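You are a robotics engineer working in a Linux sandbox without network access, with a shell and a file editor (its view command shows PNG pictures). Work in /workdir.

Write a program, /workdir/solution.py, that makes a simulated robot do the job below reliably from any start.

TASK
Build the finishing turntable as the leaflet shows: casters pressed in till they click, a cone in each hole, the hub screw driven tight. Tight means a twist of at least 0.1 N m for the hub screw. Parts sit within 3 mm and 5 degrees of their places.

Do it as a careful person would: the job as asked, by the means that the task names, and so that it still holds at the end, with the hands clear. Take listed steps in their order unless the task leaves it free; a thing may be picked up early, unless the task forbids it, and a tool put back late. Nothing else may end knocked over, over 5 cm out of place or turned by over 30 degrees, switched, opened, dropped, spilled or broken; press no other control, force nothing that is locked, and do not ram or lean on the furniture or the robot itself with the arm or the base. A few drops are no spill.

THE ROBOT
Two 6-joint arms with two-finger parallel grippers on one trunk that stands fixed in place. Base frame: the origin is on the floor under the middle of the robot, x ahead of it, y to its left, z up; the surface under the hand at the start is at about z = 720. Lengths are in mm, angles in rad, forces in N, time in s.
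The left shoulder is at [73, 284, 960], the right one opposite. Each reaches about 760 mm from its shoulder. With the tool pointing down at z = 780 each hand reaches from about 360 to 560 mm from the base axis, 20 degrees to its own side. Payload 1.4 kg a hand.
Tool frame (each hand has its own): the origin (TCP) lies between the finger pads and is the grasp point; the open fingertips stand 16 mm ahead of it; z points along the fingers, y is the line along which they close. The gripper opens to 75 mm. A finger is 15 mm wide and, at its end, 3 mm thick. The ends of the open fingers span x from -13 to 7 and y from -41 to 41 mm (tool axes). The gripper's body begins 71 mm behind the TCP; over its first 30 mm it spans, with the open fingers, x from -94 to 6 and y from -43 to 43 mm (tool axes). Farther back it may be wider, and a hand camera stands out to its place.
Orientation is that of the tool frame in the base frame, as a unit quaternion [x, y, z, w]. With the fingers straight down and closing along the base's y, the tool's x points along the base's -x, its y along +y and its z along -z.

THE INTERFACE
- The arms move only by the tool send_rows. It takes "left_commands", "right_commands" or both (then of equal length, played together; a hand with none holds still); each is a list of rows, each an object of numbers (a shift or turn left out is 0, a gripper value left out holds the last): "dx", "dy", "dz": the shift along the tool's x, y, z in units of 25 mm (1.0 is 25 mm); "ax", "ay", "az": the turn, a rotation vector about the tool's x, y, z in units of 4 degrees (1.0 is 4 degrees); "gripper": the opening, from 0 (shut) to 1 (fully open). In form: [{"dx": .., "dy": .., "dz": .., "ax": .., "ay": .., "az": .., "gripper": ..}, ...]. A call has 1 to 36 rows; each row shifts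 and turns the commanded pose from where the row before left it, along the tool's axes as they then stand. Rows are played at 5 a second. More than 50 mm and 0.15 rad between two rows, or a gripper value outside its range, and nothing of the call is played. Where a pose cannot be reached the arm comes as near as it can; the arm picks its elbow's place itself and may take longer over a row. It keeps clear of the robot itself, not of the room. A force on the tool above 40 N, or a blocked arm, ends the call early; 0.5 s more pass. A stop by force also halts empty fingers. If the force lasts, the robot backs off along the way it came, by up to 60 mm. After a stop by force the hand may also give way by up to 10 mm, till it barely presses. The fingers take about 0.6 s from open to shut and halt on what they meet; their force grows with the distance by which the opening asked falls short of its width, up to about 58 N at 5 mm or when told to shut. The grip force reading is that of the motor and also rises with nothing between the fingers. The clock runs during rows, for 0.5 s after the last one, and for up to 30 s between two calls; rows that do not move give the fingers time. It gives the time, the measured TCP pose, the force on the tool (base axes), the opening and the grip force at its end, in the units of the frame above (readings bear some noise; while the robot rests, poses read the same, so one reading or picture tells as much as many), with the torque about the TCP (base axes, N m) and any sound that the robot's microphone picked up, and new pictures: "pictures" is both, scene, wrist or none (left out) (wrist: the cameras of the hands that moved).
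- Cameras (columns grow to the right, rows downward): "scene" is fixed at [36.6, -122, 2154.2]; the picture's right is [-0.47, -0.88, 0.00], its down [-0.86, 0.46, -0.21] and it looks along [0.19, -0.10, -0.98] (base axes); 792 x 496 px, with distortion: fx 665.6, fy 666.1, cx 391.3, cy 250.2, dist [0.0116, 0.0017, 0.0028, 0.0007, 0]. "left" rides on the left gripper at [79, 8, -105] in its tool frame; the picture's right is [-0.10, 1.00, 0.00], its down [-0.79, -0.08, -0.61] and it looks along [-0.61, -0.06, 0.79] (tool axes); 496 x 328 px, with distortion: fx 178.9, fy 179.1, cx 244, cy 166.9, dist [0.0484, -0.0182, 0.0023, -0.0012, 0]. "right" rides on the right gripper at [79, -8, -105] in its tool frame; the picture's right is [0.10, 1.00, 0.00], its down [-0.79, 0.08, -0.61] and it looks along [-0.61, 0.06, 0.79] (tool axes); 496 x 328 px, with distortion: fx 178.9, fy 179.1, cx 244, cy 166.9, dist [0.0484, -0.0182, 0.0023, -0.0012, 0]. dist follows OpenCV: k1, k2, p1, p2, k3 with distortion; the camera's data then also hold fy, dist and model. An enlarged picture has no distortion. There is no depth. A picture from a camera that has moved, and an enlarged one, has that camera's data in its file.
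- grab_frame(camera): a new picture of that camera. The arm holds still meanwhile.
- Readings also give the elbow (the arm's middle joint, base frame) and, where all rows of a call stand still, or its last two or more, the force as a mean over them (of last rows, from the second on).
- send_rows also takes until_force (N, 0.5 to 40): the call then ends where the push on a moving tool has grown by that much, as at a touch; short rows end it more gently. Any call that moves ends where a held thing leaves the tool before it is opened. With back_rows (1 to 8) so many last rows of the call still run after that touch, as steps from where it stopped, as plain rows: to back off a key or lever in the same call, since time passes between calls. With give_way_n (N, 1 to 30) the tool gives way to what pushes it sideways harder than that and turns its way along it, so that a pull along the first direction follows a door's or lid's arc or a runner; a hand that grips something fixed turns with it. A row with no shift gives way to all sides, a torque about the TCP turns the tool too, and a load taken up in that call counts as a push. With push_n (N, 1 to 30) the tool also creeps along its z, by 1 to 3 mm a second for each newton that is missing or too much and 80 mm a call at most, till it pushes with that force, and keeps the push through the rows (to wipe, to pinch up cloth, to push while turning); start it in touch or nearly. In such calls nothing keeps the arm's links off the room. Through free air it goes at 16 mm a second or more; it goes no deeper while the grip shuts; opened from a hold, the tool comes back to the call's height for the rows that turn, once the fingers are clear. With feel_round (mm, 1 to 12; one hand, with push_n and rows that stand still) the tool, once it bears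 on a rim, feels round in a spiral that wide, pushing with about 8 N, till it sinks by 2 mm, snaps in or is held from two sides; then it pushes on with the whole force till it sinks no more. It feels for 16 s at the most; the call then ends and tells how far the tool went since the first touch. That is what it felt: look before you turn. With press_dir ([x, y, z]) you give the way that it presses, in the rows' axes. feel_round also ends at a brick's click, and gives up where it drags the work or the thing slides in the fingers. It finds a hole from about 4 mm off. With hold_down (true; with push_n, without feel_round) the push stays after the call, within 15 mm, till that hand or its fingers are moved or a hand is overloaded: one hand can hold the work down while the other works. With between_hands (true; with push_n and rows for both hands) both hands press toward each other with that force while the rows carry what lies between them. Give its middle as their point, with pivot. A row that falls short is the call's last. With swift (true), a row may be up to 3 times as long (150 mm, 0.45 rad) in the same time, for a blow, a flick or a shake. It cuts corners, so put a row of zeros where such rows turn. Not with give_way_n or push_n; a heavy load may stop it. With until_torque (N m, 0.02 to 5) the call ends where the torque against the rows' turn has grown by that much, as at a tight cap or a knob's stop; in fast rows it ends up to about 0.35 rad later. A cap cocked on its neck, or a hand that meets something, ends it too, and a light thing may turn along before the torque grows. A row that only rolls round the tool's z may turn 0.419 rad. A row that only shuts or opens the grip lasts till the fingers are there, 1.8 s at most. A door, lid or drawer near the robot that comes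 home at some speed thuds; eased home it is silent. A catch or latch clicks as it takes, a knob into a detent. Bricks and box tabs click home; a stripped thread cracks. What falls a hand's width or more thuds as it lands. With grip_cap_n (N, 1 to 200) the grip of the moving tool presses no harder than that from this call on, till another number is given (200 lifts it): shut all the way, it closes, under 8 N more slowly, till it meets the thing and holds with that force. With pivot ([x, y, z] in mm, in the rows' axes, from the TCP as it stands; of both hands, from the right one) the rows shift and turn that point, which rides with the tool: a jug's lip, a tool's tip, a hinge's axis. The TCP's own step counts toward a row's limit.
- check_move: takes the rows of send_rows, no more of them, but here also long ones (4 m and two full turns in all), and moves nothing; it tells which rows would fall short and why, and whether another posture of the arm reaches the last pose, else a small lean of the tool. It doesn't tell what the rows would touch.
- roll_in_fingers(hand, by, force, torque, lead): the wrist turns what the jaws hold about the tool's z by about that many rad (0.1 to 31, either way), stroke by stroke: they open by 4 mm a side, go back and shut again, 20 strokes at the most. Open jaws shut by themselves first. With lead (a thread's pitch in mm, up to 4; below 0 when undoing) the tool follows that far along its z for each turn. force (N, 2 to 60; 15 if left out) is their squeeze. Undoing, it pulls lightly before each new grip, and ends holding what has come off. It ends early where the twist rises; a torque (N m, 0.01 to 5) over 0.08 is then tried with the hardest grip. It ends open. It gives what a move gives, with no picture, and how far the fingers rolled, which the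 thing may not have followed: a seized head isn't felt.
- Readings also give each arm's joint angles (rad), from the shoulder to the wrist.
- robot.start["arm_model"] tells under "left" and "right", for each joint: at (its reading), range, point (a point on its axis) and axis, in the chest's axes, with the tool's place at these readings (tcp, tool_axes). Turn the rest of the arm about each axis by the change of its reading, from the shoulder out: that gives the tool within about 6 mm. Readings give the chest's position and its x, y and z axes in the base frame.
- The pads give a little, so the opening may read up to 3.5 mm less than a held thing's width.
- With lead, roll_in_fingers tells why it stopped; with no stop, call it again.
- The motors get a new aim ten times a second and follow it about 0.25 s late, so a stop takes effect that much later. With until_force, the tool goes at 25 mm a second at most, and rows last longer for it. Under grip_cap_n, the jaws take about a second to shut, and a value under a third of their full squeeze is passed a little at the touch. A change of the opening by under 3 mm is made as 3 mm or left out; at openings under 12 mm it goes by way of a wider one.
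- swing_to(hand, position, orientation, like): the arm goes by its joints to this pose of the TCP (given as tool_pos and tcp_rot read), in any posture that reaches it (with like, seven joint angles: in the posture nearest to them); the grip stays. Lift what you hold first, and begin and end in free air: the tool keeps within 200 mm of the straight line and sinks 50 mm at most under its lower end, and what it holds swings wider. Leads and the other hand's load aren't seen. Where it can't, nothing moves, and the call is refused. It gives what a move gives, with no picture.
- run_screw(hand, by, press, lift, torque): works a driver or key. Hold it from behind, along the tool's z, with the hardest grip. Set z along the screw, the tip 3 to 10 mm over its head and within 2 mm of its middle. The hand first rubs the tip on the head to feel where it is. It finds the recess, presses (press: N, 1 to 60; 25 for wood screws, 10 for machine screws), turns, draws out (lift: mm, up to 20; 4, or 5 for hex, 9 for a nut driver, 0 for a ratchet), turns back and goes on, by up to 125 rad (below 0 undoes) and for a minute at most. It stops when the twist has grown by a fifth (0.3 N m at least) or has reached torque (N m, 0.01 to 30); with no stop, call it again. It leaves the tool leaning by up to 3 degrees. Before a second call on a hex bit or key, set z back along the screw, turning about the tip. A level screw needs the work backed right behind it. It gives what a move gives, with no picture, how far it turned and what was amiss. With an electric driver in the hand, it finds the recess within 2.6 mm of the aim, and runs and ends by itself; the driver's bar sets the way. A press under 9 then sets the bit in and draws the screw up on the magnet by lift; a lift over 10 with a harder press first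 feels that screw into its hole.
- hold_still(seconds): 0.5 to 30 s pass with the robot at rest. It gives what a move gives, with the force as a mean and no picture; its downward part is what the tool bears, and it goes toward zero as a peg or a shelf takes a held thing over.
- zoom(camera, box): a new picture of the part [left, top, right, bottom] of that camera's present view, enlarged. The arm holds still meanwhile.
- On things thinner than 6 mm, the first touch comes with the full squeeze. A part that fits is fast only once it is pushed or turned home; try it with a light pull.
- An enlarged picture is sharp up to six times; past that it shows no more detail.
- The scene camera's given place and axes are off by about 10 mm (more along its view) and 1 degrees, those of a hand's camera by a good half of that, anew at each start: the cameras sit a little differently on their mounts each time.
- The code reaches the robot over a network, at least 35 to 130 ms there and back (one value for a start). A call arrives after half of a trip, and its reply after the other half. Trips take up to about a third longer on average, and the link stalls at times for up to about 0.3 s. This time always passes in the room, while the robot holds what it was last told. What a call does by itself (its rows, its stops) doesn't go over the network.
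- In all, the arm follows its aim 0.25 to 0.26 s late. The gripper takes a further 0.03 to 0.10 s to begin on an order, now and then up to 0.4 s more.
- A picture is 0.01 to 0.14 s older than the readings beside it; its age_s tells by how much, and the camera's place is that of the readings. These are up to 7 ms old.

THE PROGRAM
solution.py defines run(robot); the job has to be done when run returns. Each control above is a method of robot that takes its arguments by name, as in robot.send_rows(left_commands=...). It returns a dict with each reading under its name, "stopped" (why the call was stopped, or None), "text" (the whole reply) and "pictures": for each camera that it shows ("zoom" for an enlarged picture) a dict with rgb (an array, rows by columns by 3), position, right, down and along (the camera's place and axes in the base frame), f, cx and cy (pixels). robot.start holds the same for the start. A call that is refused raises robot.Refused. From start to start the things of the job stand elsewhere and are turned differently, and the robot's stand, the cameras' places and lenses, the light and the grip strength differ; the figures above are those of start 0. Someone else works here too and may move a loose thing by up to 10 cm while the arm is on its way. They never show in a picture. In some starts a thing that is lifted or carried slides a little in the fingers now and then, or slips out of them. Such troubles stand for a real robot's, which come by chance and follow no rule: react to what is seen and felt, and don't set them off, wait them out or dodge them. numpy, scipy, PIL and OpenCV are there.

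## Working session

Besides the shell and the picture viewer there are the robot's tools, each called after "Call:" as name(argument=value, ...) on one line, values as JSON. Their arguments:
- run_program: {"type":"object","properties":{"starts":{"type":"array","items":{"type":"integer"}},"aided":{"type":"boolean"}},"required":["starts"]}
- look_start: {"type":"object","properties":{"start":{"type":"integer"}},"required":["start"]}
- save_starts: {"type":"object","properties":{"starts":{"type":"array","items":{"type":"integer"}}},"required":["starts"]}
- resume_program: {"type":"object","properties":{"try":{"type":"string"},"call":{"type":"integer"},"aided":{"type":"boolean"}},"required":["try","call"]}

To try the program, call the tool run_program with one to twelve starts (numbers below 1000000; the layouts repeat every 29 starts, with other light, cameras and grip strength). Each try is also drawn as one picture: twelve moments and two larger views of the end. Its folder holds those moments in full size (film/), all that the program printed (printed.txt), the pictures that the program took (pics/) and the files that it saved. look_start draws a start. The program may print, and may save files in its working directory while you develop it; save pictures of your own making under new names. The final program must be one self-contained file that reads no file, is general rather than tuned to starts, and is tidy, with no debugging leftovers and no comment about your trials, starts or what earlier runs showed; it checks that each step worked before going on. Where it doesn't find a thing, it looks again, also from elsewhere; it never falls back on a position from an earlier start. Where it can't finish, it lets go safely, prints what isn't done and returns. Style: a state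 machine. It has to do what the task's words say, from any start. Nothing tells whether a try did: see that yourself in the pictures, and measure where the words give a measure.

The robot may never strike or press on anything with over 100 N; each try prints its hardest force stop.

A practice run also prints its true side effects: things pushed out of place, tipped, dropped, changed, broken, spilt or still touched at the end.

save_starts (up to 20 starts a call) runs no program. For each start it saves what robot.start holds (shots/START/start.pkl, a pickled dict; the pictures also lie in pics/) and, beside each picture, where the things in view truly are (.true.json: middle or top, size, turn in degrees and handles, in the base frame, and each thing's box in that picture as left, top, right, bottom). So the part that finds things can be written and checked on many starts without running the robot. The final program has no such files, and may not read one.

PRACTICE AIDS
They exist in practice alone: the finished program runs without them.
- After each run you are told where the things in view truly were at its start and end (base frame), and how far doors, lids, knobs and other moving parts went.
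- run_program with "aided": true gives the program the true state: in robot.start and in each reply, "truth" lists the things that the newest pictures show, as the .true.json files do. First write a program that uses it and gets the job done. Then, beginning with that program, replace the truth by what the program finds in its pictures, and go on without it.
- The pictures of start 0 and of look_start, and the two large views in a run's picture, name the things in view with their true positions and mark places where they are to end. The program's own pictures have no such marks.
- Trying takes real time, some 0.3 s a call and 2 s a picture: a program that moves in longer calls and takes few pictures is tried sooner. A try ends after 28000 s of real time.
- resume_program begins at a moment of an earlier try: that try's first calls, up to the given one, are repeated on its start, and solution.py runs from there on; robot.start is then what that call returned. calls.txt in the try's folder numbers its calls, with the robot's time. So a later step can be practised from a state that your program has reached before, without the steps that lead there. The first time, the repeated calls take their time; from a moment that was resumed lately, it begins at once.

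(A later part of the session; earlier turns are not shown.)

```bash
cd /workdir && cat src/g_arm.py src/k_hand.py
```

```text
# ---------------------------------------------------------------- moving an arm

class Trouble(Exception):
    """A step didn't work out; the text says what was seen or felt."""


class NoWay(Trouble):
    """A move wasn't begun, as there is no way for it."""


def read_pose(reply, hand):
    T = placed(np.eye(4), reply[f"{hand}_tool_pos"])
    T[:3, :3] = Rotation.from_quat(reply[f"{hand}_tcp_rot"]).as_matrix()
    return T


def row_between(A, B):
    """The row that takes the commanded pose from A to B."""
    step = step_between(np.eye(4), inverse(A) @ B)
    return dict(zip(("ax", "ay", "az", "dx", "dy", "dz"), np.r_[np.degrees(step[:3]) / 4, step[3:] / 25].tolist()))


def eased(span):
    """Fractions of a move that starts and ends gently; span is its length in full-speed rows."""
    count = int(np.ceil(max(1.5 * span, 2.2 * np.sqrt(span), 1)))
    return (1 - np.cos(np.pi * np.arange(1, count + 1) / count)) / 2


def straight(A, B, pace=40.0):
    """Poses, one to a row, on the straight way from A to B."""
    step = step_between(A, B)
    return np.array([nudged(A, part * step) for part in eased(max(length(step[3:]) / pace, length(step[:3]) / 0.12))])


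class Arm:
    """One arm. Friction leaves each joint short of its order by a lag, and a force on the tool bends
    the soft joints; the orders make up for both."""

    LEAST_LAG = np.array([0.008, 0.0055, 0.008, 0.011, 0.013, 0.0125])
    LAG_BY_TORQUE = np.array([0, 0.0018, 0.0012, 0.0045, 0.010, 0])
    DROOP = np.array([0, 0.00055, 0.0002, 0, 0, 0])
    STIFFNESS = np.array([100.0, 100.0, 115.0, 13.0, 13.0, 13.0])
    FULL_OPENING = 75.0
    LIFT, STEERING = 1, [1, 3, 4]

    def __init__(self, robot, hand, calibration):
        self.robot, self.hand, self.side, self.calibration = robot, hand, SIDES[hand], calibration
        self.lens = robot.start["pictures"][hand]
        self.held, self.sounds = None, []
        self.read(robot.start)
        self.order, self.anchored = self.q, False

    def read(self, reply):
        self.reply = reply
        self.q = np.delete(reply[f"{self.hand}_joint angles"], 2)
        self.opening = reply[f"{self.hand}_grip_width"]
        self.sounds += [reply["heard"]] if reply.get("heard") else []

    def jacobian(self, q, point):
        """How a point (tool axes) turns and shifts with each joint, one joint to a row."""
        points, axes, tool = joint_frames(self.side, q)
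        return np.concatenate([axes, np.cross(axes, carry(tool, np.array([point], float)) - points)], -1)

    def torques(self, q, force, point):
        """Joint torques (N m) that exert a force (base axes) at a point (tool axes)."""
        return 1e-3 * self.jacobian(q, point)[..., 3:] @ force

    def bearing(self, q):
        """Joint torques that bear the held thing."""
        return self.torques(q, [0, 0, self.held.shape.weight], self.held.middle) if self.held else np.zeros(6)

    def strain(self, q):
        """How far the orders must lie from the joints to hold them still, and by how much friction makes them lag."""
        weight, bearing = gravity_torques(*joint_frames(self.side, q)), self.bearing(q)
        return bearing / self.STIFFNESS - self.DROOP * weight, self.LEAST_LAG + self.LAG_BY_TORQUE * abs(weight - bearing)

    def sag(self, q):
        return -self.calibration.values[self.hand][6:12] * self.bearing(q)

    def play(self, q):
        return np.tanh((self.order - q - self.strain(q)[0]) / 0.004)

    def tool(self, q, play=0.0):
        return self.calibration.tool(self.hand, q + self.sag(q), play)

    @property
    def pose(self):
        return self.tool(self.q, self.play(self.q))

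    def joints(self, T):
        q = self.calibration.joints(self.hand, T)
        return q - self.sag(q)

    def swing(self, q):
        T = forward(self.side, q)
        self.read(self.robot.swing_to(hand=self.hand, position=place(T).tolist(), like=np.insert(q, 2, 0).tolist(),
                                      orientation=Rotation.from_matrix(T[:3, :3]).as_quat().tolist()))
        self.order, self.anchored = q, True

    def reorder(self, order):
        """Give a nearby order outright. Rows only shift the last command, which strays from the orders
        after a stop and when the arm is nearly straight."""
        try:
            self.swing(np.clip(order, JOINT_LOW, JOINT_HIGH))
        except self.robot.Refused:
            self.anchored = True
            self.send([order] * 2)

    def anchor(self):
        if not self.anchored:
            self.reorder(self.order)

    def rows(self, orders):
        rows, last = [], self.order
        for order in orders:
            step = step_between(forward(self.side, last), forward(self.side, order))
            count = int(max(length(step[3:]) / 47, length(step[:3]) / 0.143)) + 1
            poses = forward(self.side, np.linspace(last, order, count + 1))
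            rows += [row_between(A, B) for A, B in zip(poses, poses[1:])]
            last = order
        return rows

    def send(self, orders, opening=None):
        """Play joint orders, one to a row."""
        orders = np.clip(orders, JOINT_LOW, JOINT_HIGH)
        rows = self.rows(orders)
        if opening is not None:
            rows[0]["gripper"] = float(np.clip(opening / self.FULL_OPENING, 0, 1))
        for first in range(0, len(rows), 36):
            self.read(self.robot.send_rows(**{f"{self.hand}_commands": rows[first:first + 36]}))
            reasons = [value for key, value in self.reply.items() if value and (key == "stopped" or "out of reach" in key)]
            if reasons:
                self.order, self.anchored = self.q + self.strain(self.q)[0], False
                raise Trouble(f"the {self.hand} arm was stopped: {reasons[0]}")
        self.order = orders[-1]

    def orders_along(self, path):
        """Orders that take the joints truly along a path of joint angles."""
        slack, first = self.calibration.slack(self.hand), self.strain(self.q)[0]
        held, order, orders = self.q - slack * self.play(self.q), self.order - first, []
        for q, strain, lag in zip(path, *self.strain(np.array(path))):
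            moving, sense = abs(q - held) > 0.0006, np.sign(q - held)
            if not orders:
                orders.append(np.where(moving, held + 0.8 * (lag + slack) * sense, order) + first)
            order, held = np.where(moving, q + (lag + slack) * sense, order), np.where(moving, q, held)
            orders.append(order + strain)
        return orders

    def follow(self, path, opening=None, still=2):
        self.anchor()
        orders = self.orders_along(path)
        self.send(orders + orders[-1:] * still, opening)

    def move(self, T, pace=40.0, opening=None, still=2):
        poses = straight(self.pose, T, pace)
        path = self.joints(poses).clip(JOINT_LOW, JOINT_HIGH)
        if length(place(self.tool(path)) - place(poses)).max() > 5:
            raise NoWay(f"the {self.hand} arm doesn't reach far enough")
        self.follow(path, opening, still)

    def rest(self, rows=1, opening=None):
        self.anchor()
        self.send([self.order] * rows, opening)

    def relax(self):
        """Take the strain out of the joints where they stand."""
        self.reorder(self.q + self.strain(self.q)[0])

    def creep(self, step, rows=1, share=1.0):
        """Move some joints by a small step, allowing for a share of their lag, or for as much as they are
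        already taut. The other joints are eased, so that friction holds them."""
        self.anchor()
        strain, lag = self.strain(self.q)
        gap, sense = self.order - self.q - strain, np.sign(step)
        taut = sense * (gap * sense).clip(share * lag, 2.2 * lag) + self.calibration.slack(self.hand) * (sense - self.play(self.q))
        start = self.q + strain + np.where(sense == 0, gap.clip(-0.5 * lag, 0.5 * lag), taut)
        self.send(start + np.outer(np.r_[np.linspace(0, 1, rows + 1)[rows < 2:], 1, 1], step))

    def steer(self, target, point, tolerances, rounds=5):
        """Bring a point of the tool to a target by the shoulder's lift and two joints of the wrist,
        till the share of each is within its tolerance (mm)."""
        for _ in range(rounds):
            J, step = self.jacobian(self.q, point)[self.STEERING, 3:], np.zeros(6)
            needed = np.linalg.solve(J @ J.T + 100 * np.eye(3), J @ (target - place(self.pose @ shift(*point))))
            step[self.STEERING] = np.where(abs(needed) * length(J) > tolerances, needed.clip(-0.04, 0.04), 0)
            if not step.any():
                break
            self.creep(step, share=0.7)

    def sinking(self, point):
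        """The way that a point of the tool goes for each mm that the shoulder alone sinks it, and the shoulder's turn for that."""
        way = self.jacobian(self.q, point)[self.LIFT, 3:]
        return way / -way[2], 1 / -way[2]

    def sink(self, point, depth, beyond=0.0, rows=4):
        """Lower a point of the tool by the shoulder alone, which keeps truly to its arc, and turn it that much (rad) beyond."""
        self.creep(np.eye(6)[self.LIFT] * (self.sinking(point)[1] * depth + beyond), rows)

    def press(self, force, point, seconds=1.0):
        """Push with a force (base axes) at a point of the tool that already bears on something."""
        strain = self.torques(self.q, np.array(force, float), point) / self.STIFFNESS
        self.send(self.order + np.outer(np.r_[eased(5 * seconds / 1.5), 1], strain))

    def look(self, target, radius):
        """An enlarged picture of the surroundings of a point."""
        camera = self.pose @ inverse(self.calibration.tool_in_camera(self.hand))
        local = carry(inverse(camera), np.array([target], float))[0]
        size = np.array(self.lens["rgb"].shape[1::-1])
        half = np.clip(self.lens["f"] * radius / local[2], size[1] / 12, size[1] / 2) * size / size[1]
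        middle = np.clip(local[:2] / local[2] * self.lens["f"] + [self.lens["cx"], self.lens["cy"]], half, size - half)
        return self.picture(np.r_[middle - half, middle + half])

    def picture(self, box):
        picture = self.robot.zoom(camera=self.hand, box=[float(edge) for edge in box])["pictures"]["zoom"]
        shown = picture_pose(picture) @ inverse(self.calibration.nominal[self.hand])
        q = self.q if length(place(shown) - place(forward(self.side, self.q))) < 1.5 else joints_for(self.side, shown)
        view = View(picture, self.hand, q + self.sag(q), self.play(q), self.opening)
        self.calibration.locate(view)
        return view
# ---------------------------------------------------------------- taking and placing parts

def heading_of(T):
    return np.degrees(np.arctan2(T[..., 1, 2], T[..., 0, 2]))


def spun(poses, angles):
    return (poses[..., None, :, :] @ turn(2, np.radians(angles))).reshape(-1, 4, 4)


def ways_round(pose):
    """Poses that look the same as a turned part's pose, and whose y is about level."""
    level = leaning(place(pose), heading_of(pose), tilt_of(pose))
    if not 12 < tilt_of(pose) < 168:
        return spun(level, np.arange(0, 360, 15))
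    return spun(level, np.add.outer([0, 180], [-24, -12, 0, 12, 24]).ravel())


class Takings:
    """Ways to take a part: their costs, the part's poses in the fingers, the tool's poses, and the openings."""

    def __init__(self, costs, grasps, poses, openings):
        self.costs, self.grasps, self.poses, self.openings = costs, grasps, poses, openings

    def __getitem__(self, keep):
        return Takings(self.costs[keep], self.grasps[keep], self.poses[keep], self.openings[keep])

    def thinned(self):
        """The two best for each lean of the part in the fingers."""
        alike = self.grasps[:, :3, 2] @ self.grasps[:, :3, 2].T > 0.999
        return self[(alike & (self.costs < self.costs[:, None])).sum(1) < 2]


class Transfer:
    """A way for an arm to move a part: how it is taken, the tool's pose at which it is set down,
    the seat that it goes into (None on the table), and the cost of it all."""

    def __init__(self, arm, cost, taking, setting, seat):
        self.arm, self.cost, self.setting, self.seat = arm, cost, setting, seat
        self.grasp, self.taking, self.opening = taking.grasps, taking.poses, taking.openings


class Hand(Pilot):
    """An arm that takes parts and sets them in."""

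    PADS = np.array([[-1, 11, 0], [-1, 12.8, 1], [-3.5, 13, 2], [1.8, 13, 2]])
    FINGERTIPS = np.array([-1.0, 0.0, FINGERS.TIP])
    SIGHT_LINE = np.array([0, 0, 14]) + np.linspace(0.2, 0.8, 7)[:, None] * [79, 0, -119]
    RELEASE, HOPELESS, HOVER, DROP = 9.0, 45.0, 6.0, 2.0

    def grasps(self, shape, pads=4, step=5):
        """A part's possible poses in the fingers, and the cost of the place on the pads (x, z, cost) that each uses."""
        pad, height, lean = grid(range(pads), shape.grips, np.arange(-180, 180, step)).T
        x, z, cost = self.PADS[pad.astype(int)].T
        return shift(x, 0, z) @ inverse(hand_pose(np.zeros(3), 0, lean)) @ shift(z=-height), cost

    def ease(self, T, opening, skip=(), lift=30.0, short=0.0):
        """The cost of working at tool poses, or so much short of them: infinite out of reach, and high close to anything."""
        T = raised(T, short)
        cost = np.full(len(T), np.inf)
        likely = np.nonzero((T[:, 2, 2] < -0.45) & (abs(T[:, 2, 1]) < 0.5))[0]
        likely = likely[joint_room(joints_for(self.side, T[likely])) > -0.08]
        for some in np.array_split(likely, len(likely) // 800 + 1):
            q, fine = self.reaches(T[some], 0.05)
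            lifted, fine_too = self.reaches(raised(T[some], lift), 0.03)
            fine &= fine_too
            if fine.any():
                q, lifted, some = q[fine], lifted[fine], some[fine]
                gaps = self.gaps(q, opening, skip)
                blind = self.scene.distance(carry(T[some], self.SIGHT_LINE), [*skip, *self.scene.arms.values()]).min(1) < 3
                slant = np.degrees(np.arccos(np.minimum(-T[some, 2, 2], 1)))
                cost[some] = (0.004 * (np.maximum(6 - gaps, 0) ** 2).sum(1) + 12 * np.maximum(0.8 - gaps.min(1), 0)
                              + (slant / 25) ** 2 * np.where(T[some, 2, 0] < 0, 1.3, 1) + 25 * T[some, 2, 1] ** 2
                              + np.maximum(self.awkwardness(q), self.awkwardness(lifted)) + 8 * blind)
        return cost

    def ease_table(self, poses, grasps, opening, skip, lift=30.0, short=0.0, seated=False):
        """The tool's poses and their costs for each grasp (rows) and each of a part's poses (columns).
        A seat is hard to see and to find with a hand that lies flat."""
        T = poses @ inverse(grasps)[:, None]
        costs = self.ease(T.reshape(-1, 4, 4), opening, skip, lift, short).reshape(T.shape[:2])
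        return T, costs + seated * (np.maximum(142 - tilt_of(T), 0) / 6) ** 2

    def takings(self, part):
        """The best way to take a part by each grasp that this hand can use."""
        grasps, pad_cost = self.grasps(part.shape)
        poses, openings = ways_round(part.pose), part.shape.width + np.array([14.0, 7.0])
        if part.shape is SLEEVE:
            poses = np.r_[poses, ways_round(part.pose @ shift(z=SLEEVE.height) @ turn(1, np.pi))]
        (T, wide), (_, narrow) = (self.ease_table(poses, grasps, opening, [part]) for opening in openings)
        costs = np.c_[wide, narrow + 2]
        which, column = np.divmod(costs.argmin(1), len(poses))
        takings = Takings(pad_cost + costs.min(1), grasps, T[np.arange(len(T)), column], openings[which])
        return takings[takings.costs < self.HOPELESS]

    def widest(self, T, part, least):
        """The widest opening worth having to go round a part at a tool pose."""
        openings = np.maximum(part.shape.width + np.array([22, 14, 0]), least)
        gaps = np.array([self.gaps(self.joints(T[None]), opening, [part]).min() for opening in openings])
        return openings[np.argmax(gaps > min(gaps[-1] - 0.3, 4))]

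    def holding(self):
        """The present grasp as the only way to take the held part."""
        return Takings(np.zeros(1), self.held.pose[None], self.pose[None], np.array([self.opening]))

    def transfers(self, part, takings, goals, further=0.0, seat=None):
        """The best way, if there is one, to bring a part to one of the goal poses, each with a further cost."""
        lift = seat.entry + 22 if seat else 30.0
        T, costs = self.ease_table(goals, takings.grasps, part.shape.width + self.RELEASE, [part], lift, self.DROP, bool(seat))
        totals = np.where(costs < self.HOPELESS, costs + takings.costs[:, None] + further, np.inf)
        if not np.isfinite(totals).any():
            return []
        row, column = np.unravel_index(totals.argmin(), totals.shape)
        return [Transfer(self, totals[row, column], takings[row], T[row, column], seat)]

    def rise(self, height, pace=40.0):
        self.follow(next(self.escapes(self.q, height, pace)))

    def hover(self, T, least, most, opening=None):
        """Travel to above a tool pose, as high within these bounds as the arm gets there."""
        q, fine = self.reaches(raised(T, np.linspace(least, most, 6)), 0.0)
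        if not fine.any():
            raise NoWay(f"the {self.hand} arm doesn't reach far enough")
        self.travel(q[fine][-1], opening)

    def pinched(self, pose):
        """The point on the axis of a part (pose in the tool's axes) that lies between the pads."""
        return place(pose) + pose[:3, 2] * (pose[:3, 2] @ ([0, 0, 11] - place(pose)))

    def grip(self, part):
        """Shut the fingers on a part, which squares itself between them, and take up its weight."""
        self.rest(3, 0)
        if abs(self.opening + 1.5 - part.shape.width) > 3:
            raise Trouble(f"the fingers shut to {self.opening} mm on the {part.shape.name}")
        pose = inverse(self.pose) @ part.pose
        middle = self.pinched(pose)
        squared = nudged(np.eye(4), np.r_[np.cross(pose[:3, 2], unit(pose[:3, 2] * [1, 0, 1])), 0, 0, 0])
        self.held = Thing(part.shape, shift(*middle * [1, 0, 1]) @ squared @ shift(*-middle) @ pose)
        self.scene.remove(part)
        self.send([self.order + self.bearing(self.q) / self.STIFFNESS])

    def has_lost(self):
        return bool(self.held) and self.opening < self.held.shape.width - 4.5

    def inspect(self):
        """Measure where the held part sits, as it may have slid or turned between the pads; gives the share
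        of its edges that the picture bears out."""
        held = self.held
        if self.has_lost():
            raise Trouble(f"the {held.shape.name} has left the fingers")
        view = Arm.look(self, carry(self.pose, held.middle[None])[0], 0.65 * held.shape.extent + 14)
        pad, axis = self.pinched(held.pose), held.pose[:3, 2]
        prior = spread_matrix((1, 2, 10), 1e3, view.tool[:3, :3] @ np.c_[np.cross([0, 1, 0], axis), [0, 1, 0], axis]) \
            + spread_matrix(1e3, (1.5, 0.7, 1.0), view.tool[:3, :3])
        fit = fit_pose(held.shape, view.tool @ held.pose, [view], prior, (2.5, 1.5, 1.0, 0.6))
        if fit.support < (0.45 if held.shape is SCREW else 0.6):
            x, z, lean = grid(pad[0] + np.arange(-6, 6.1), np.arange(min(pad[2], 12) - 4, FINGERS.TIP + 1), np.arange(-16, 17, 4)).T
            poses = view.tool @ shift(x, 0, z) @ turn(1, np.radians(lean)) @ shift(*-pad * [1, 0, 1]) @ held.pose
            start = poses[edge_score(held.shape.edges(view, fit.pose), poses, view, 0.8).argmax()]
            slid = fit_pose(held.shape, start, [view], prior, (1.5, 1.0, 0.6))
            fit = slid if slid.support > fit.support + 0.1 else fit
        if fit.support > 0.4:
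            held.pose = inverse(view.tool) @ fit.pose
        return fit.support

    @property
    def foot(self):
        return place(self.pose @ self.held.pose)

    def upright_at(self, goal):
        """The tool pose, turned as little as can be, at which the held part has the goal's place and axis."""
        part = self.pose @ self.held.pose
        return placed(nudged(part, np.r_[np.cross(part[:3, 2], goal[:3, 2]), 0, 0, 0]), place(goal)) @ inverse(self.held.pose)

    def approach(self, goal):
        """Come to about where the shoulder alone will sink the held thing, upright, to the goal, unless it is there."""
        point = place(self.held.pose)
        way = self.sinking(point)[0]
        T = shift(*-self.HOVER * way) @ self.upright_at(goal)
        step = step_between(self.pose @ shift(*point), T @ shift(*point))
        if length(step[:3]) > 0.05 or abs(step[5]) > 6 or length(step[3:] + way * step[5]) > 5:
            self.move(T, 12)

    def aim(self, goal, tolerance=0.45):
        """Hover just where the shoulder alone will sink the held thing's foot to the goal."""
        point = place(self.held.pose)
        self.approach(goal)
        self.steer(place(goal) - self.HOVER * self.sinking(point)[0], point, (4.0, tolerance, tolerance))

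    def sink_to(self, height, beyond=0.0, rows=4):
        self.sink(place(self.held.pose), self.foot[2] - height, beyond, rows)

    def peck(self, rim):
        """Lower the held part onto a hole's rim at that height, and press it straight down if it has begun
        to enter; gives how deep it has sunk."""
        self.sink_to(rim, 0.022, 6)
        if 1.2 < rim - self.foot[2] < 5:
            self.relax()
            self.press([0, 0, -8], place(self.held.pose), 0.8)
        return rim - self.foot[2]

    def touch_at(self, height):
        """Correct the held part's depth in front of the camera, given the height at which its foot stands."""
        sight = unit(self.foot - place(self.pose @ inverse(self.calibration.tool_in_camera(self.hand))))
        change = np.clip((height - self.foot[2]) * sight[2] / (sight[2] ** 2 + 0.1), -5, 5) * sight
        self.held.pose = inverse(self.pose) @ shift(*change) @ self.pose @ self.held.pose

    def lower_into(self, goal, slack):
        """Lower the held part, whose foot has found its hole, bit by bit till it is within some slack of the goal's
        depth, and ease it to all sides where it sticks; gives how high above that depth it has come to rest."""
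        sides = list(np.r_[np.zeros((1, 3)), ring(1.5, 0, 3)])
        while sides and self.foot[2] > goal[2, 3] + slack:
            start = self.foot
            stage = min(start[2] - goal[2, 3] + 3, 16)
            self.move(self.upright_at(placed(goal, start + sides[0] - [0, 0, stage])), 6)
            if self.foot[2] > max(start[2] - stage / 2, goal[2, 3] + slack):
                self.relax()
                sides.pop(0)
        return self.foot[2] - goal[2, 3]

    def let_go(self, opening):
        """Hand the held thing's weight over and open without stirring it; gives the thing as it was left."""
        thing, self.held = Thing(self.held.shape, self.pose @ self.held.pose), None
        self.relax()
        self.rest(3, opening)
        return thing
```

```bash
cd /workdir && cat src/j_pilot.py src/h_scene.py
```

```text
# ---------------------------------------------------------------- finding ways for an arm

class Pilot(Arm):
    """An arm that keeps clear of what the scene holds, and passes above any small part, known or not."""

    LOWEST_WAY = 835

    def __init__(self, robot, hand, calibration, scene):
        super().__init__(robot, hand, calibration)
        self.scene, self.shunned, self.baffled = scene, [], 0
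        self.parked = joints_for(self.side, hand_pose([300, 370 * self.side, 1060], 0, 20))

    def forearm(self, q):
        points = joint_frames(self.side, q)[0]
        return points[..., 3:4, :] + (points[..., 2:3, :] - points[..., 3:4, :]) * np.linspace(0, 1, 6)[:, None]

    def note_place(self, q):
        """Enter this arm in the scene at these joint angles, for the other one to keep clear of."""
        hand = np.array([[-12, 0, -15, 50], [-44, 0, -80, 85], [-44, 0, -170, 50], [80, 0, -115, 35]], float)
        spheres = [np.c_[carry(self.tool(q), hand[:, :3]), hand[:, 3]], np.c_[self.forearm(q), np.full(6, 50)]]
        if self.held:
            spheres.append(np.c_[carry(self.tool(q) @ self.held.pose, self.held.shape.spheres[:, :3]), self.held.shape.spheres[:, 3]])
        self.scene.arms[self.hand] = Thing(Balls(np.concatenate(spheres)), np.eye(4))

    def gaps(self, q, opening, skip=(), held=None):
        """How far each piece of the hand, the forearm and a held thing is from anything else, at joint angles (n x 6)."""
        spheres, skip = FINGERS.spheres(opening), [*skip, self.scene.arms.get(self.hand)]
        spheres[:, 3] += 0.04 * (FINGERS.TIP - spheres[:, 2])
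        if held:
            spheres = np.r_[spheres, np.c_[carry(held.pose, held.shape.spheres[:, :3]), held.shape.spheres[:, 3]]]
        hand = self.scene.distance(carry(self.tool(q), spheres[:, :3]), skip) - spheres[:, 3]
        return np.c_[hand, self.scene.distance(self.forearm(q), skip) - 45]

    def clearance(self, q, opening, held=None):
        return self.gaps(q, opening, held=held).min(-1)

    def reaches(self, T, room=0.06):
        """Joint angles for poses, and which of them are truly within reach."""
        q = self.joints(T)
        return q, (joint_room(q) > room) & (length(place(self.tool(q)) - place(T)) < 1.0)

    def between(self, a, b):
        step = step_between(forward(self.side, a), forward(self.side, b))
        span = max(length(step[3:]) / 42, length(step[:3]) / 0.125, abs(b - a).max() / 0.125)
        return a + eased(span)[:, None] * (b - a)

    def awkwardness(self, q):
        """The cost of joint angles near their ends, with a nearly straight elbow or a twisted wrist, or like some
        at which things went wrong."""
        return (12 * np.maximum(0.3 - joint_room(q), 0) + 50 * np.maximum(0.95 - q[:, 2], 0) ** 2 + 0.3 * q[:, 5] ** 2
                + 2 * (q[:, 4] - np.pi / 2) ** 2 + self.dislike(q))

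    def dislike(self, q):
        return sum(8 * np.exp(-(length(q - other) / 0.35) ** 2) for other in self.shunned)

    def escapes(self, q, height, pace=40.0):
        """Paths from joint angles to a pose that much higher: straight up, drawn in or out, or a little way up
        and then by the joints."""
        T = self.tool(q)
        inward = unit((shoulder(self.side) - place(T)) * [1, 1, 0])
        for drift in (0 * inward, 0.3 * inward, [0.3, 0, 0], 0.7 * inward, [0.7, 0, -0.2], inward - [0, 0, 0.3]):
            path, fine = self.reaches(straight(T, shift(*height * (drift + np.array([0, 0, 1]))) @ T, pace), 0.0)
            if fine.all():
                yield path
        path, fine = self.reaches(straight(T, raised(T, min(height, 30)), 20), 0.0)
        first = np.r_[[q], path[np.cumprod(fine) > 0]]
        ends = [first[-1] - 0.9 * np.eye(6)[self.LIFT]] + [np.r_[q[0] + aside, self.parked[1:5], q[5]] for aside in (0, 0.4, -0.4)]
        for end in ends:
            way = np.linspace(first[-1], end, 25)
            gained = place(self.tool(way))[:, 2] - T[2, 3]
            yield np.r_[first, self.between(first[-1], way[np.minimum(gained, height).argmax()])]

    def route(self, goal, opening):
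        """The lowest way to the goal's joint angles that keeps clear, and by how much it does."""
        ends = np.array([self.q, goal])
        tight, spots = self.clearance(ends, opening, self.held), place(self.tool(ends))

        def spare(path):
            dense = np.concatenate([path, (path[1:] + path[:-1]) / 2])
            gone = length(place(self.tool(dense))[:, None] - spots)
            needed = np.minimum((np.minimum(tight, 30) - 3 + 0.2 * np.maximum(gone - 25, 0)).min(1), 25)
            return (self.clearance(dense, opening, self.held) - needed).min()

        def first_clear(paths):
            best = None
            for path in paths:
                trial = path, spare(path)
                best = trial if best is None or trial[1] > best[1] else best
                if best[1] >= 0:
                    break
            return best

        def by_level(level):
            up, down = (first_clear(self.escapes(q, level - z))[0] if level > z + 10 else np.array([q])
                        for q, z in zip(ends, spots[:, 2]))
            return np.concatenate([up[len(up) < 2:], self.between(up[-1], down[-1]), down[-2::-1], [goal]])

        nearby = length((spots[1] - spots[0])[:2]) < 25 and abs(goal - self.q).max() < 0.5
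        return first_clear(by_level(level) for level in [0] * int(nearby) + [*range(self.LOWEST_WAY, 1200, 45)])

    def travel(self, goal, opening=None, daring=1):
        """Go round all obstacles to the goal's joint angles."""
        path, spare = self.route(goal, max(self.opening, opening or 0))
        if spare < -15 * daring:
            self.shunned.append(goal)
            self.baffled += 1
            raise NoWay(f"the {self.hand} arm has no clear way")
        self.baffled = 0
        self.follow(path, opening)
        if path[:, 2].min() < 1.0:
            self.reorder(self.order)

    def park(self):
        if abs(self.q - self.parked).max() > 0.1:
            self.travel(self.parked, daring=1 + self.baffled / 2)

    def viewpoints(self, target, distance, slant=25.0, unlike=(), apart=40.0, margin=25.0, skip=()):
        """Joint angles, the best first, to see a point from about that far and at that slant from the
        vertical, if possible from another direction than the views that it should be unlike."""
        bearing = np.degrees(np.arctan2(*(target - shoulder(self.side))[1::-1]))
        yaw, pitch, stretch = grid(bearing + np.arange(-100, 101, 20), np.arange(-25, 66, 10), [1, 1.3, 1.7, 2.3]).T
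        T = hand_pose(np.zeros(3), yaw, pitch)
        camera = place(inverse(self.calibration.tool_in_camera(self.hand)))
        sight = T[:, :3, :3] @ [-0.26, 0, 0.966]
        T = placed(T, target - sight * distance * stretch[:, None] - T[:, :3, :3] @ camera)
        q, fine = self.reaches(T)
        cost = (abs(np.degrees(np.arccos(np.minimum(-sight[:, 2], 1))) - slant) / 15 + 2.5 * np.log(stretch)
                + 0.4 * abs(q - self.q).max(1) + 2 * np.maximum(0.9 - q[:, 2], 0))
        for view in unlike:
            cost += np.maximum(apart - np.degrees(np.arccos(np.clip(sight @ unit(target - view.eye), -1, 1))), 0) / 7
        refused = []
        for k in (k for k in np.argsort(cost) if fine[k]):
            line = target - sight[k] * np.arange(35, distance * stretch[k] - 20, 12)[:, None]
            if all(length(q[k] - other) > 0.4 for other in refused) \
                    and self.scene.distance(line, [*skip, self.scene.arms.get(self.hand)]).min() > 8 \
                    and self.clearance(q[k:k + 1], self.opening, held=self.held)[0] > margin:
                yield q[k]
                refused.append(q[k])

    def look(self, target, radius):
        """An enlarged picture in which what the hand holds is masked."""
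        view = super().look(target, radius)
        return view.without(self.held.shape.hulls(view.tool @ self.held.pose)) if self.held else view
# ---------------------------------------------------------------- what lies where

class Thing:
    """A shape at a pose; the agreement tells how well the pictures bore it out."""

    def __init__(self, shape, pose, agreement=1.0):
        self.shape, self.pose, self.agreement = shape, pose, agreement

    @property
    def middle(self):
        return carry(self.pose, self.shape.middle)[0]

    def hulls(self):
        return self.shape.hulls(self.pose)

    def distance(self, points):
        return self.shape.distance(carry(inverse(self.pose), points))


class Seat(Thing):
    """A part's place on a plate. Its foot lies at a point of the plate's axes, and meets the rim of its
    hole that much higher (entry); so much of the seated part is out of sight (buried)."""

    def __init__(self, scene, shape, plate, foot, entry, buried=0.0):
        self.scene, self.shape, self.plate, self.foot, self.entry, self.buried = scene, shape, plate, foot, entry, buried

    @property
    def pose(self):
        return self.scene.fixtures[self.plate].pose @ shift(*self.foot)

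    @property
    def mouth(self):
        """The part's pose as it meets the rim."""
        return self.pose @ shift(z=self.entry)

    def edges(self, view, T):
        edges = self.shape.edges(view, T)
        return edges[edges.points[:, 2] > self.buried - 0.1]

    def find(self, views):
        """The pose of the part at this seat, if views show one; both are in the seat's axes."""
        prior, reaches = spread_matrix(4, 3), (4.0, 2.5, 1.5, 1.0, 0.6)
        fit = fit_pose(self, np.eye(4), views, prior, reaches)
        if fit.support < 0.55:
            starts = shift(z=3 + self.buried) @ leaning(np.zeros((6, 3)), np.arange(0, 360, 60), 12) @ shift(z=-self.buried)
            askew = max((fit_pose(self, start, views, prior, reaches[1:]) for start in starts), key=lambda fit: fit.support)
            fit = askew if askew.support > fit.support + 0.08 else fit
        coloured = self.shape is not CONE or max(cone_votes(view, fit.pose) for view in views) > 0.3
        return fit.pose if coloured and fit.support > 0.35 else None

    def holds(self, pose):
        """Whether a part at a pose (in this seat's axes) sits in its place."""
        if pose is None:
            return False
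        return length(carry(pose, self.shape.middle) - self.shape.middle)[0] < (2.2 if self.shape is SCREW else 2.8) and tilt_of(pose) < 6


class Laden:
    """A plate with parts in its seats. All of them hide edges, and cones add their outlines."""

    def __init__(self, plate, seats):
        self.plate, self.seats = plate, seats

    def edges(self, view, T):
        hidden, parts = view.blank(), []

        def shown(edges, outside=0.0):
            _, uv, normal = edges.seen(view, T)
            return edges[hidden[view.index(uv + outside * normal)] == 0]

        standing = [(seat.shape.hulls(T @ shift(*seat.foot))[0], seat) for seat in self.seats]
        standing += [(hull, None) for hull in self.plate.hulls(T)[1:]]
        for hull, seat in sorted(standing, key=lambda pair: length(pair[0].mean(0) - view.eye)):
            if view.scale(hull).max() < 50:
                view.paint(hidden, [hull])
                if seat and seat.shape is CONE:
                    parts.append(shown(seat.edges(view, T @ shift(*seat.foot)).shifted(seat.foot), 2.0))
        return Edges.join(parts + [shown(self.plate.all_edges)])


class Raster:
    """A square grid over the table; rows run along x and columns along y."""

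    LOW, HIGH = np.array([100.0, -880.0]), np.array([900.0, 720.0])

    def __init__(self, cell):
        self.cell = cell
        self.shape = tuple(((self.HIGH - self.LOW) / cell).astype(int))

    def points(self, z):
        return grid(*[low + self.cell * np.arange(n) for low, n in zip(self.LOW, self.shape)], [z]).reshape(self.shape + (3,))

    def index(self, points):
        cells = np.clip(np.rint((points[..., :2] - self.LOW) / self.cell), 0, np.array(self.shape) - 1).astype(int)
        return cells[..., 0], cells[..., 1]

    def fill(self, image, points, value):
        corners = np.rint((points[:, 1::-1] - self.LOW[::-1]) / self.cell * 8).astype(np.int32)
        return cv2.fillConvexPoly(image, cv2.convexHull(corners), float(value), shift=3)

    def seen_from(self, view, image, z):
        """The image, laid out level at height z, as the view's camera would see it."""
        axes = np.array([[0, self.cell, self.LOW[0]], [self.cell, 0, self.LOW[1]], [0, 0, z]]) - np.outer(view.eye, [0, 0, 1])
        lens = np.array([[view.focal, 0, view.centre[0]], [0, view.focal, view.centre[1]], [0, 0, 1]])
        return cv2.warpPerspective(image, lens @ view.pose[:3, :3].T @ axes, view.rgb.shape[1::-1], flags=cv2.INTER_NEAREST)


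FINE, COARSE = Raster(1.0), Raster(4.0)


def disc(radius):
    return cv2.getStructuringElement(cv2.MORPH_ELLIPSE, (2 * int(round(radius)) + 1,) * 2)


def from_above(views, z, colour):
    """For each cell of the coarse raster at height z: how well it is seen, and the vote for a colour."""
    points = COARSE.points(z)
    seen, votes = np.zeros(COARSE.shape), np.zeros(COARSE.shape)
    for view in views:
        uv, scale = view.project(points), view.scale(points)
        weight = view.open_at(uv) * (scale < 50) * np.minimum(scale, 1.5) * unit(view.eye - points)[..., 2] ** 4
        seen += weight
        votes += weight * sample(view.colours()[..., colour].copy(), uv)
    return seen, votes / np.maximum(seen, 1e-9)


class Scene:
    """The wooden things and the driver (fixtures), the loose parts, and the parts already fitted."""

    SHELF, SHOULDER = ((-200, -600, 826), (184, 600, 915)), (60, 300, 60, 826, 1010)

    def __init__(self):
        self.fixtures, self.loose, self.fitted, self.arms = {}, [], [], {}
        self.ground = np.full(FINE.shape, TABLE, np.float32)
        self.crowded, self.clutter = np.zeros(COARSE.shape, bool), np.full(COARSE.shape, TABLE)
        self.littered, self.wall = self.crowded, Raster.LOW[1]

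    def distance(self, points, skip=()):
        """How far points are from everything but the things to skip; exact only up to 50 mm."""
        nearest = np.minimum.reduce([points[..., 2] - self.clutter[COARSE.index(points)], points[..., 1] - self.wall,
                                     box_distance(points, *self.SHELF), pillar_distance(abs(points), *self.SHOULDER)])
        low, high = points.reshape(-1, 3).min(0), points.reshape(-1, 3).max(0)
        for thing in [*self.fixtures.values(), *self.loose, *self.fitted, *self.arms.values()]:
            middle, reach = thing.middle, thing.shape.extent + 50
            if thing not in skip and box_distance(middle, low, high) < reach:
                close = ((points - middle) ** 2).sum(-1) < reach ** 2
                nearest[close] = np.minimum(nearest[close], thing.distance(points[close]))
        return nearest

    def set_fixture(self, shape, pose):
        self.fixtures.setdefault(shape, Thing(shape, pose)).pose = pose
        self.lay_ground()

    def remove(self, thing):
        self.loose = [part for part in self.loose if part is not thing]
        self.fixtures.pop(thing.shape, None)
        self.lay_ground()

    def lay_ground(self):
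        """Lay out the heights at which parts can rest."""
        self.ground[:] = TABLE
        for thing in sorted(self.fixtures.values(), key=lambda thing: thing.middle[2]):
            thing.shape.emboss(self.ground, thing.pose)

    def covered(self, things, margin):
        """The cells of the coarse raster that lie under these things or within a margin of them."""
        mask = np.zeros(COARSE.shape, np.uint8)
        for hull in (hull for thing in things for hull in thing.hulls()):
            COARSE.fill(mask, hull, 1)
        return cv2.dilate(mask, disc(margin / COARSE.cell)) > 0

    def map_clutter(self, views):
        """Mark as crowded all that is neither table nor kit: the floor, the wall, the leaflet and other kits.
        The deeper in such a patch, the taller it may be. Mark as littered all that isn't bare table."""
        littered = (from_above(views, TABLE + 8, BARE)[1] < 0.6) & ~self.covered(self.fixtures.values(), 16)
        self.littered = cv2.morphologyEx(littered.astype(np.uint8), cv2.MORPH_OPEN, np.ones((2, 2))) > 0
        seen, brown = from_above(views, TABLE + 5, BROWN)
        foreign = (((brown < 0.35) | (seen < 0.01)) & ~self.covered(self.fixtures.values(), 12)).astype(np.uint8)
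        broad = cv2.morphologyEx(foreign, cv2.MORPH_OPEN, disc(6))
        self.crowded = cv2.morphologyEx(broad, cv2.MORPH_CLOSE, disc(10)) > 0
        self.crowded &= ~self.covered(self.fixtures.values(), 12)
        near, far = COARSE.index(np.array([[290, 0], [560, 0]]))[0]
        standing = self.crowded.astype(np.uint8)
        standing[:near] = standing[near]
        depth = COARSE.cell * cv2.distanceTransform(standing, cv2.DIST_L2, 5)
        self.clutter = TABLE + np.minimum(45 * cv2.dilate(standing, disc(1)) + 2 * depth, 300)
        self.wall = COARSE.LOW[1] + COARSE.cell * np.median(standing[near:far].argmin(1)) - 20

    def has_room_near(self, point):
        return not self.crowded[COARSE.index(point + ring(70, 0, 8))].all()

    def free_spots(self, part, near, count):
        """Roomy spots on the table for a part, well spread, and the nearer to a point the better."""
        others = [thing for thing in [*self.fixtures.values(), *self.loose] if thing is not part]
        taken = self.crowded | self.covered(others, 0) | self.littered & ~self.covered([part], 12)
        room, apart = (COARSE.cell * cv2.distanceTransform((~mask).astype(np.uint8), cv2.DIST_L2, 5) for mask in (taken, self.crowded))
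        points = COARSE.points(TABLE)
        spare = np.minimum(room - part.shape.extent, apart - 120)
        fit = (spare > 0) & (points[..., 0] > 270) & (points[..., 0] < 600) & (abs(points[..., 1]) < 560)
        points, merit = points[fit], (np.minimum(spare, 60) - 0.08 * length(points - near))[fit]
        spots = []
        while len(points) and len(spots) < count:
            spots.append(points[merit.argmax(), :2])
            elsewhere = length(points[:, :2] - spots[-1]) > 90
            points, merit = points[elsewhere], merit[elsewhere]
        return np.array(spots).reshape(-1, 2)

    def ground_at(self, points):
        return self.ground[FINE.index(points)]

    def dropped(self, solid, spots):
        """Poses of a part let down onto the ground; a spot is its middle's x and y, its heading and its tilt."""
        poses = leaning(np.c_[spots[:, :2], np.zeros(len(spots))], spots[:, 2], spots[:, 3]) @ shift(z=-solid.height / 2)
        skin = carry(poses, solid.skin)
        poses[:, 2, 3] += (self.ground_at(skin) - skin[..., 2]).max(1)
        return poses

    def holes(self):
        plates = [thing for thing in self.fixtures.values() if isinstance(thing.shape, Plate)]
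        spots = [carry(t.pose, np.array([(x, y, 0) for x, y, *_ in [*t.shape.holes, *t.shape.pillars]])) for t in plates]
        return np.concatenate(spots + [np.zeros((0, 3))])[:, :2]
```

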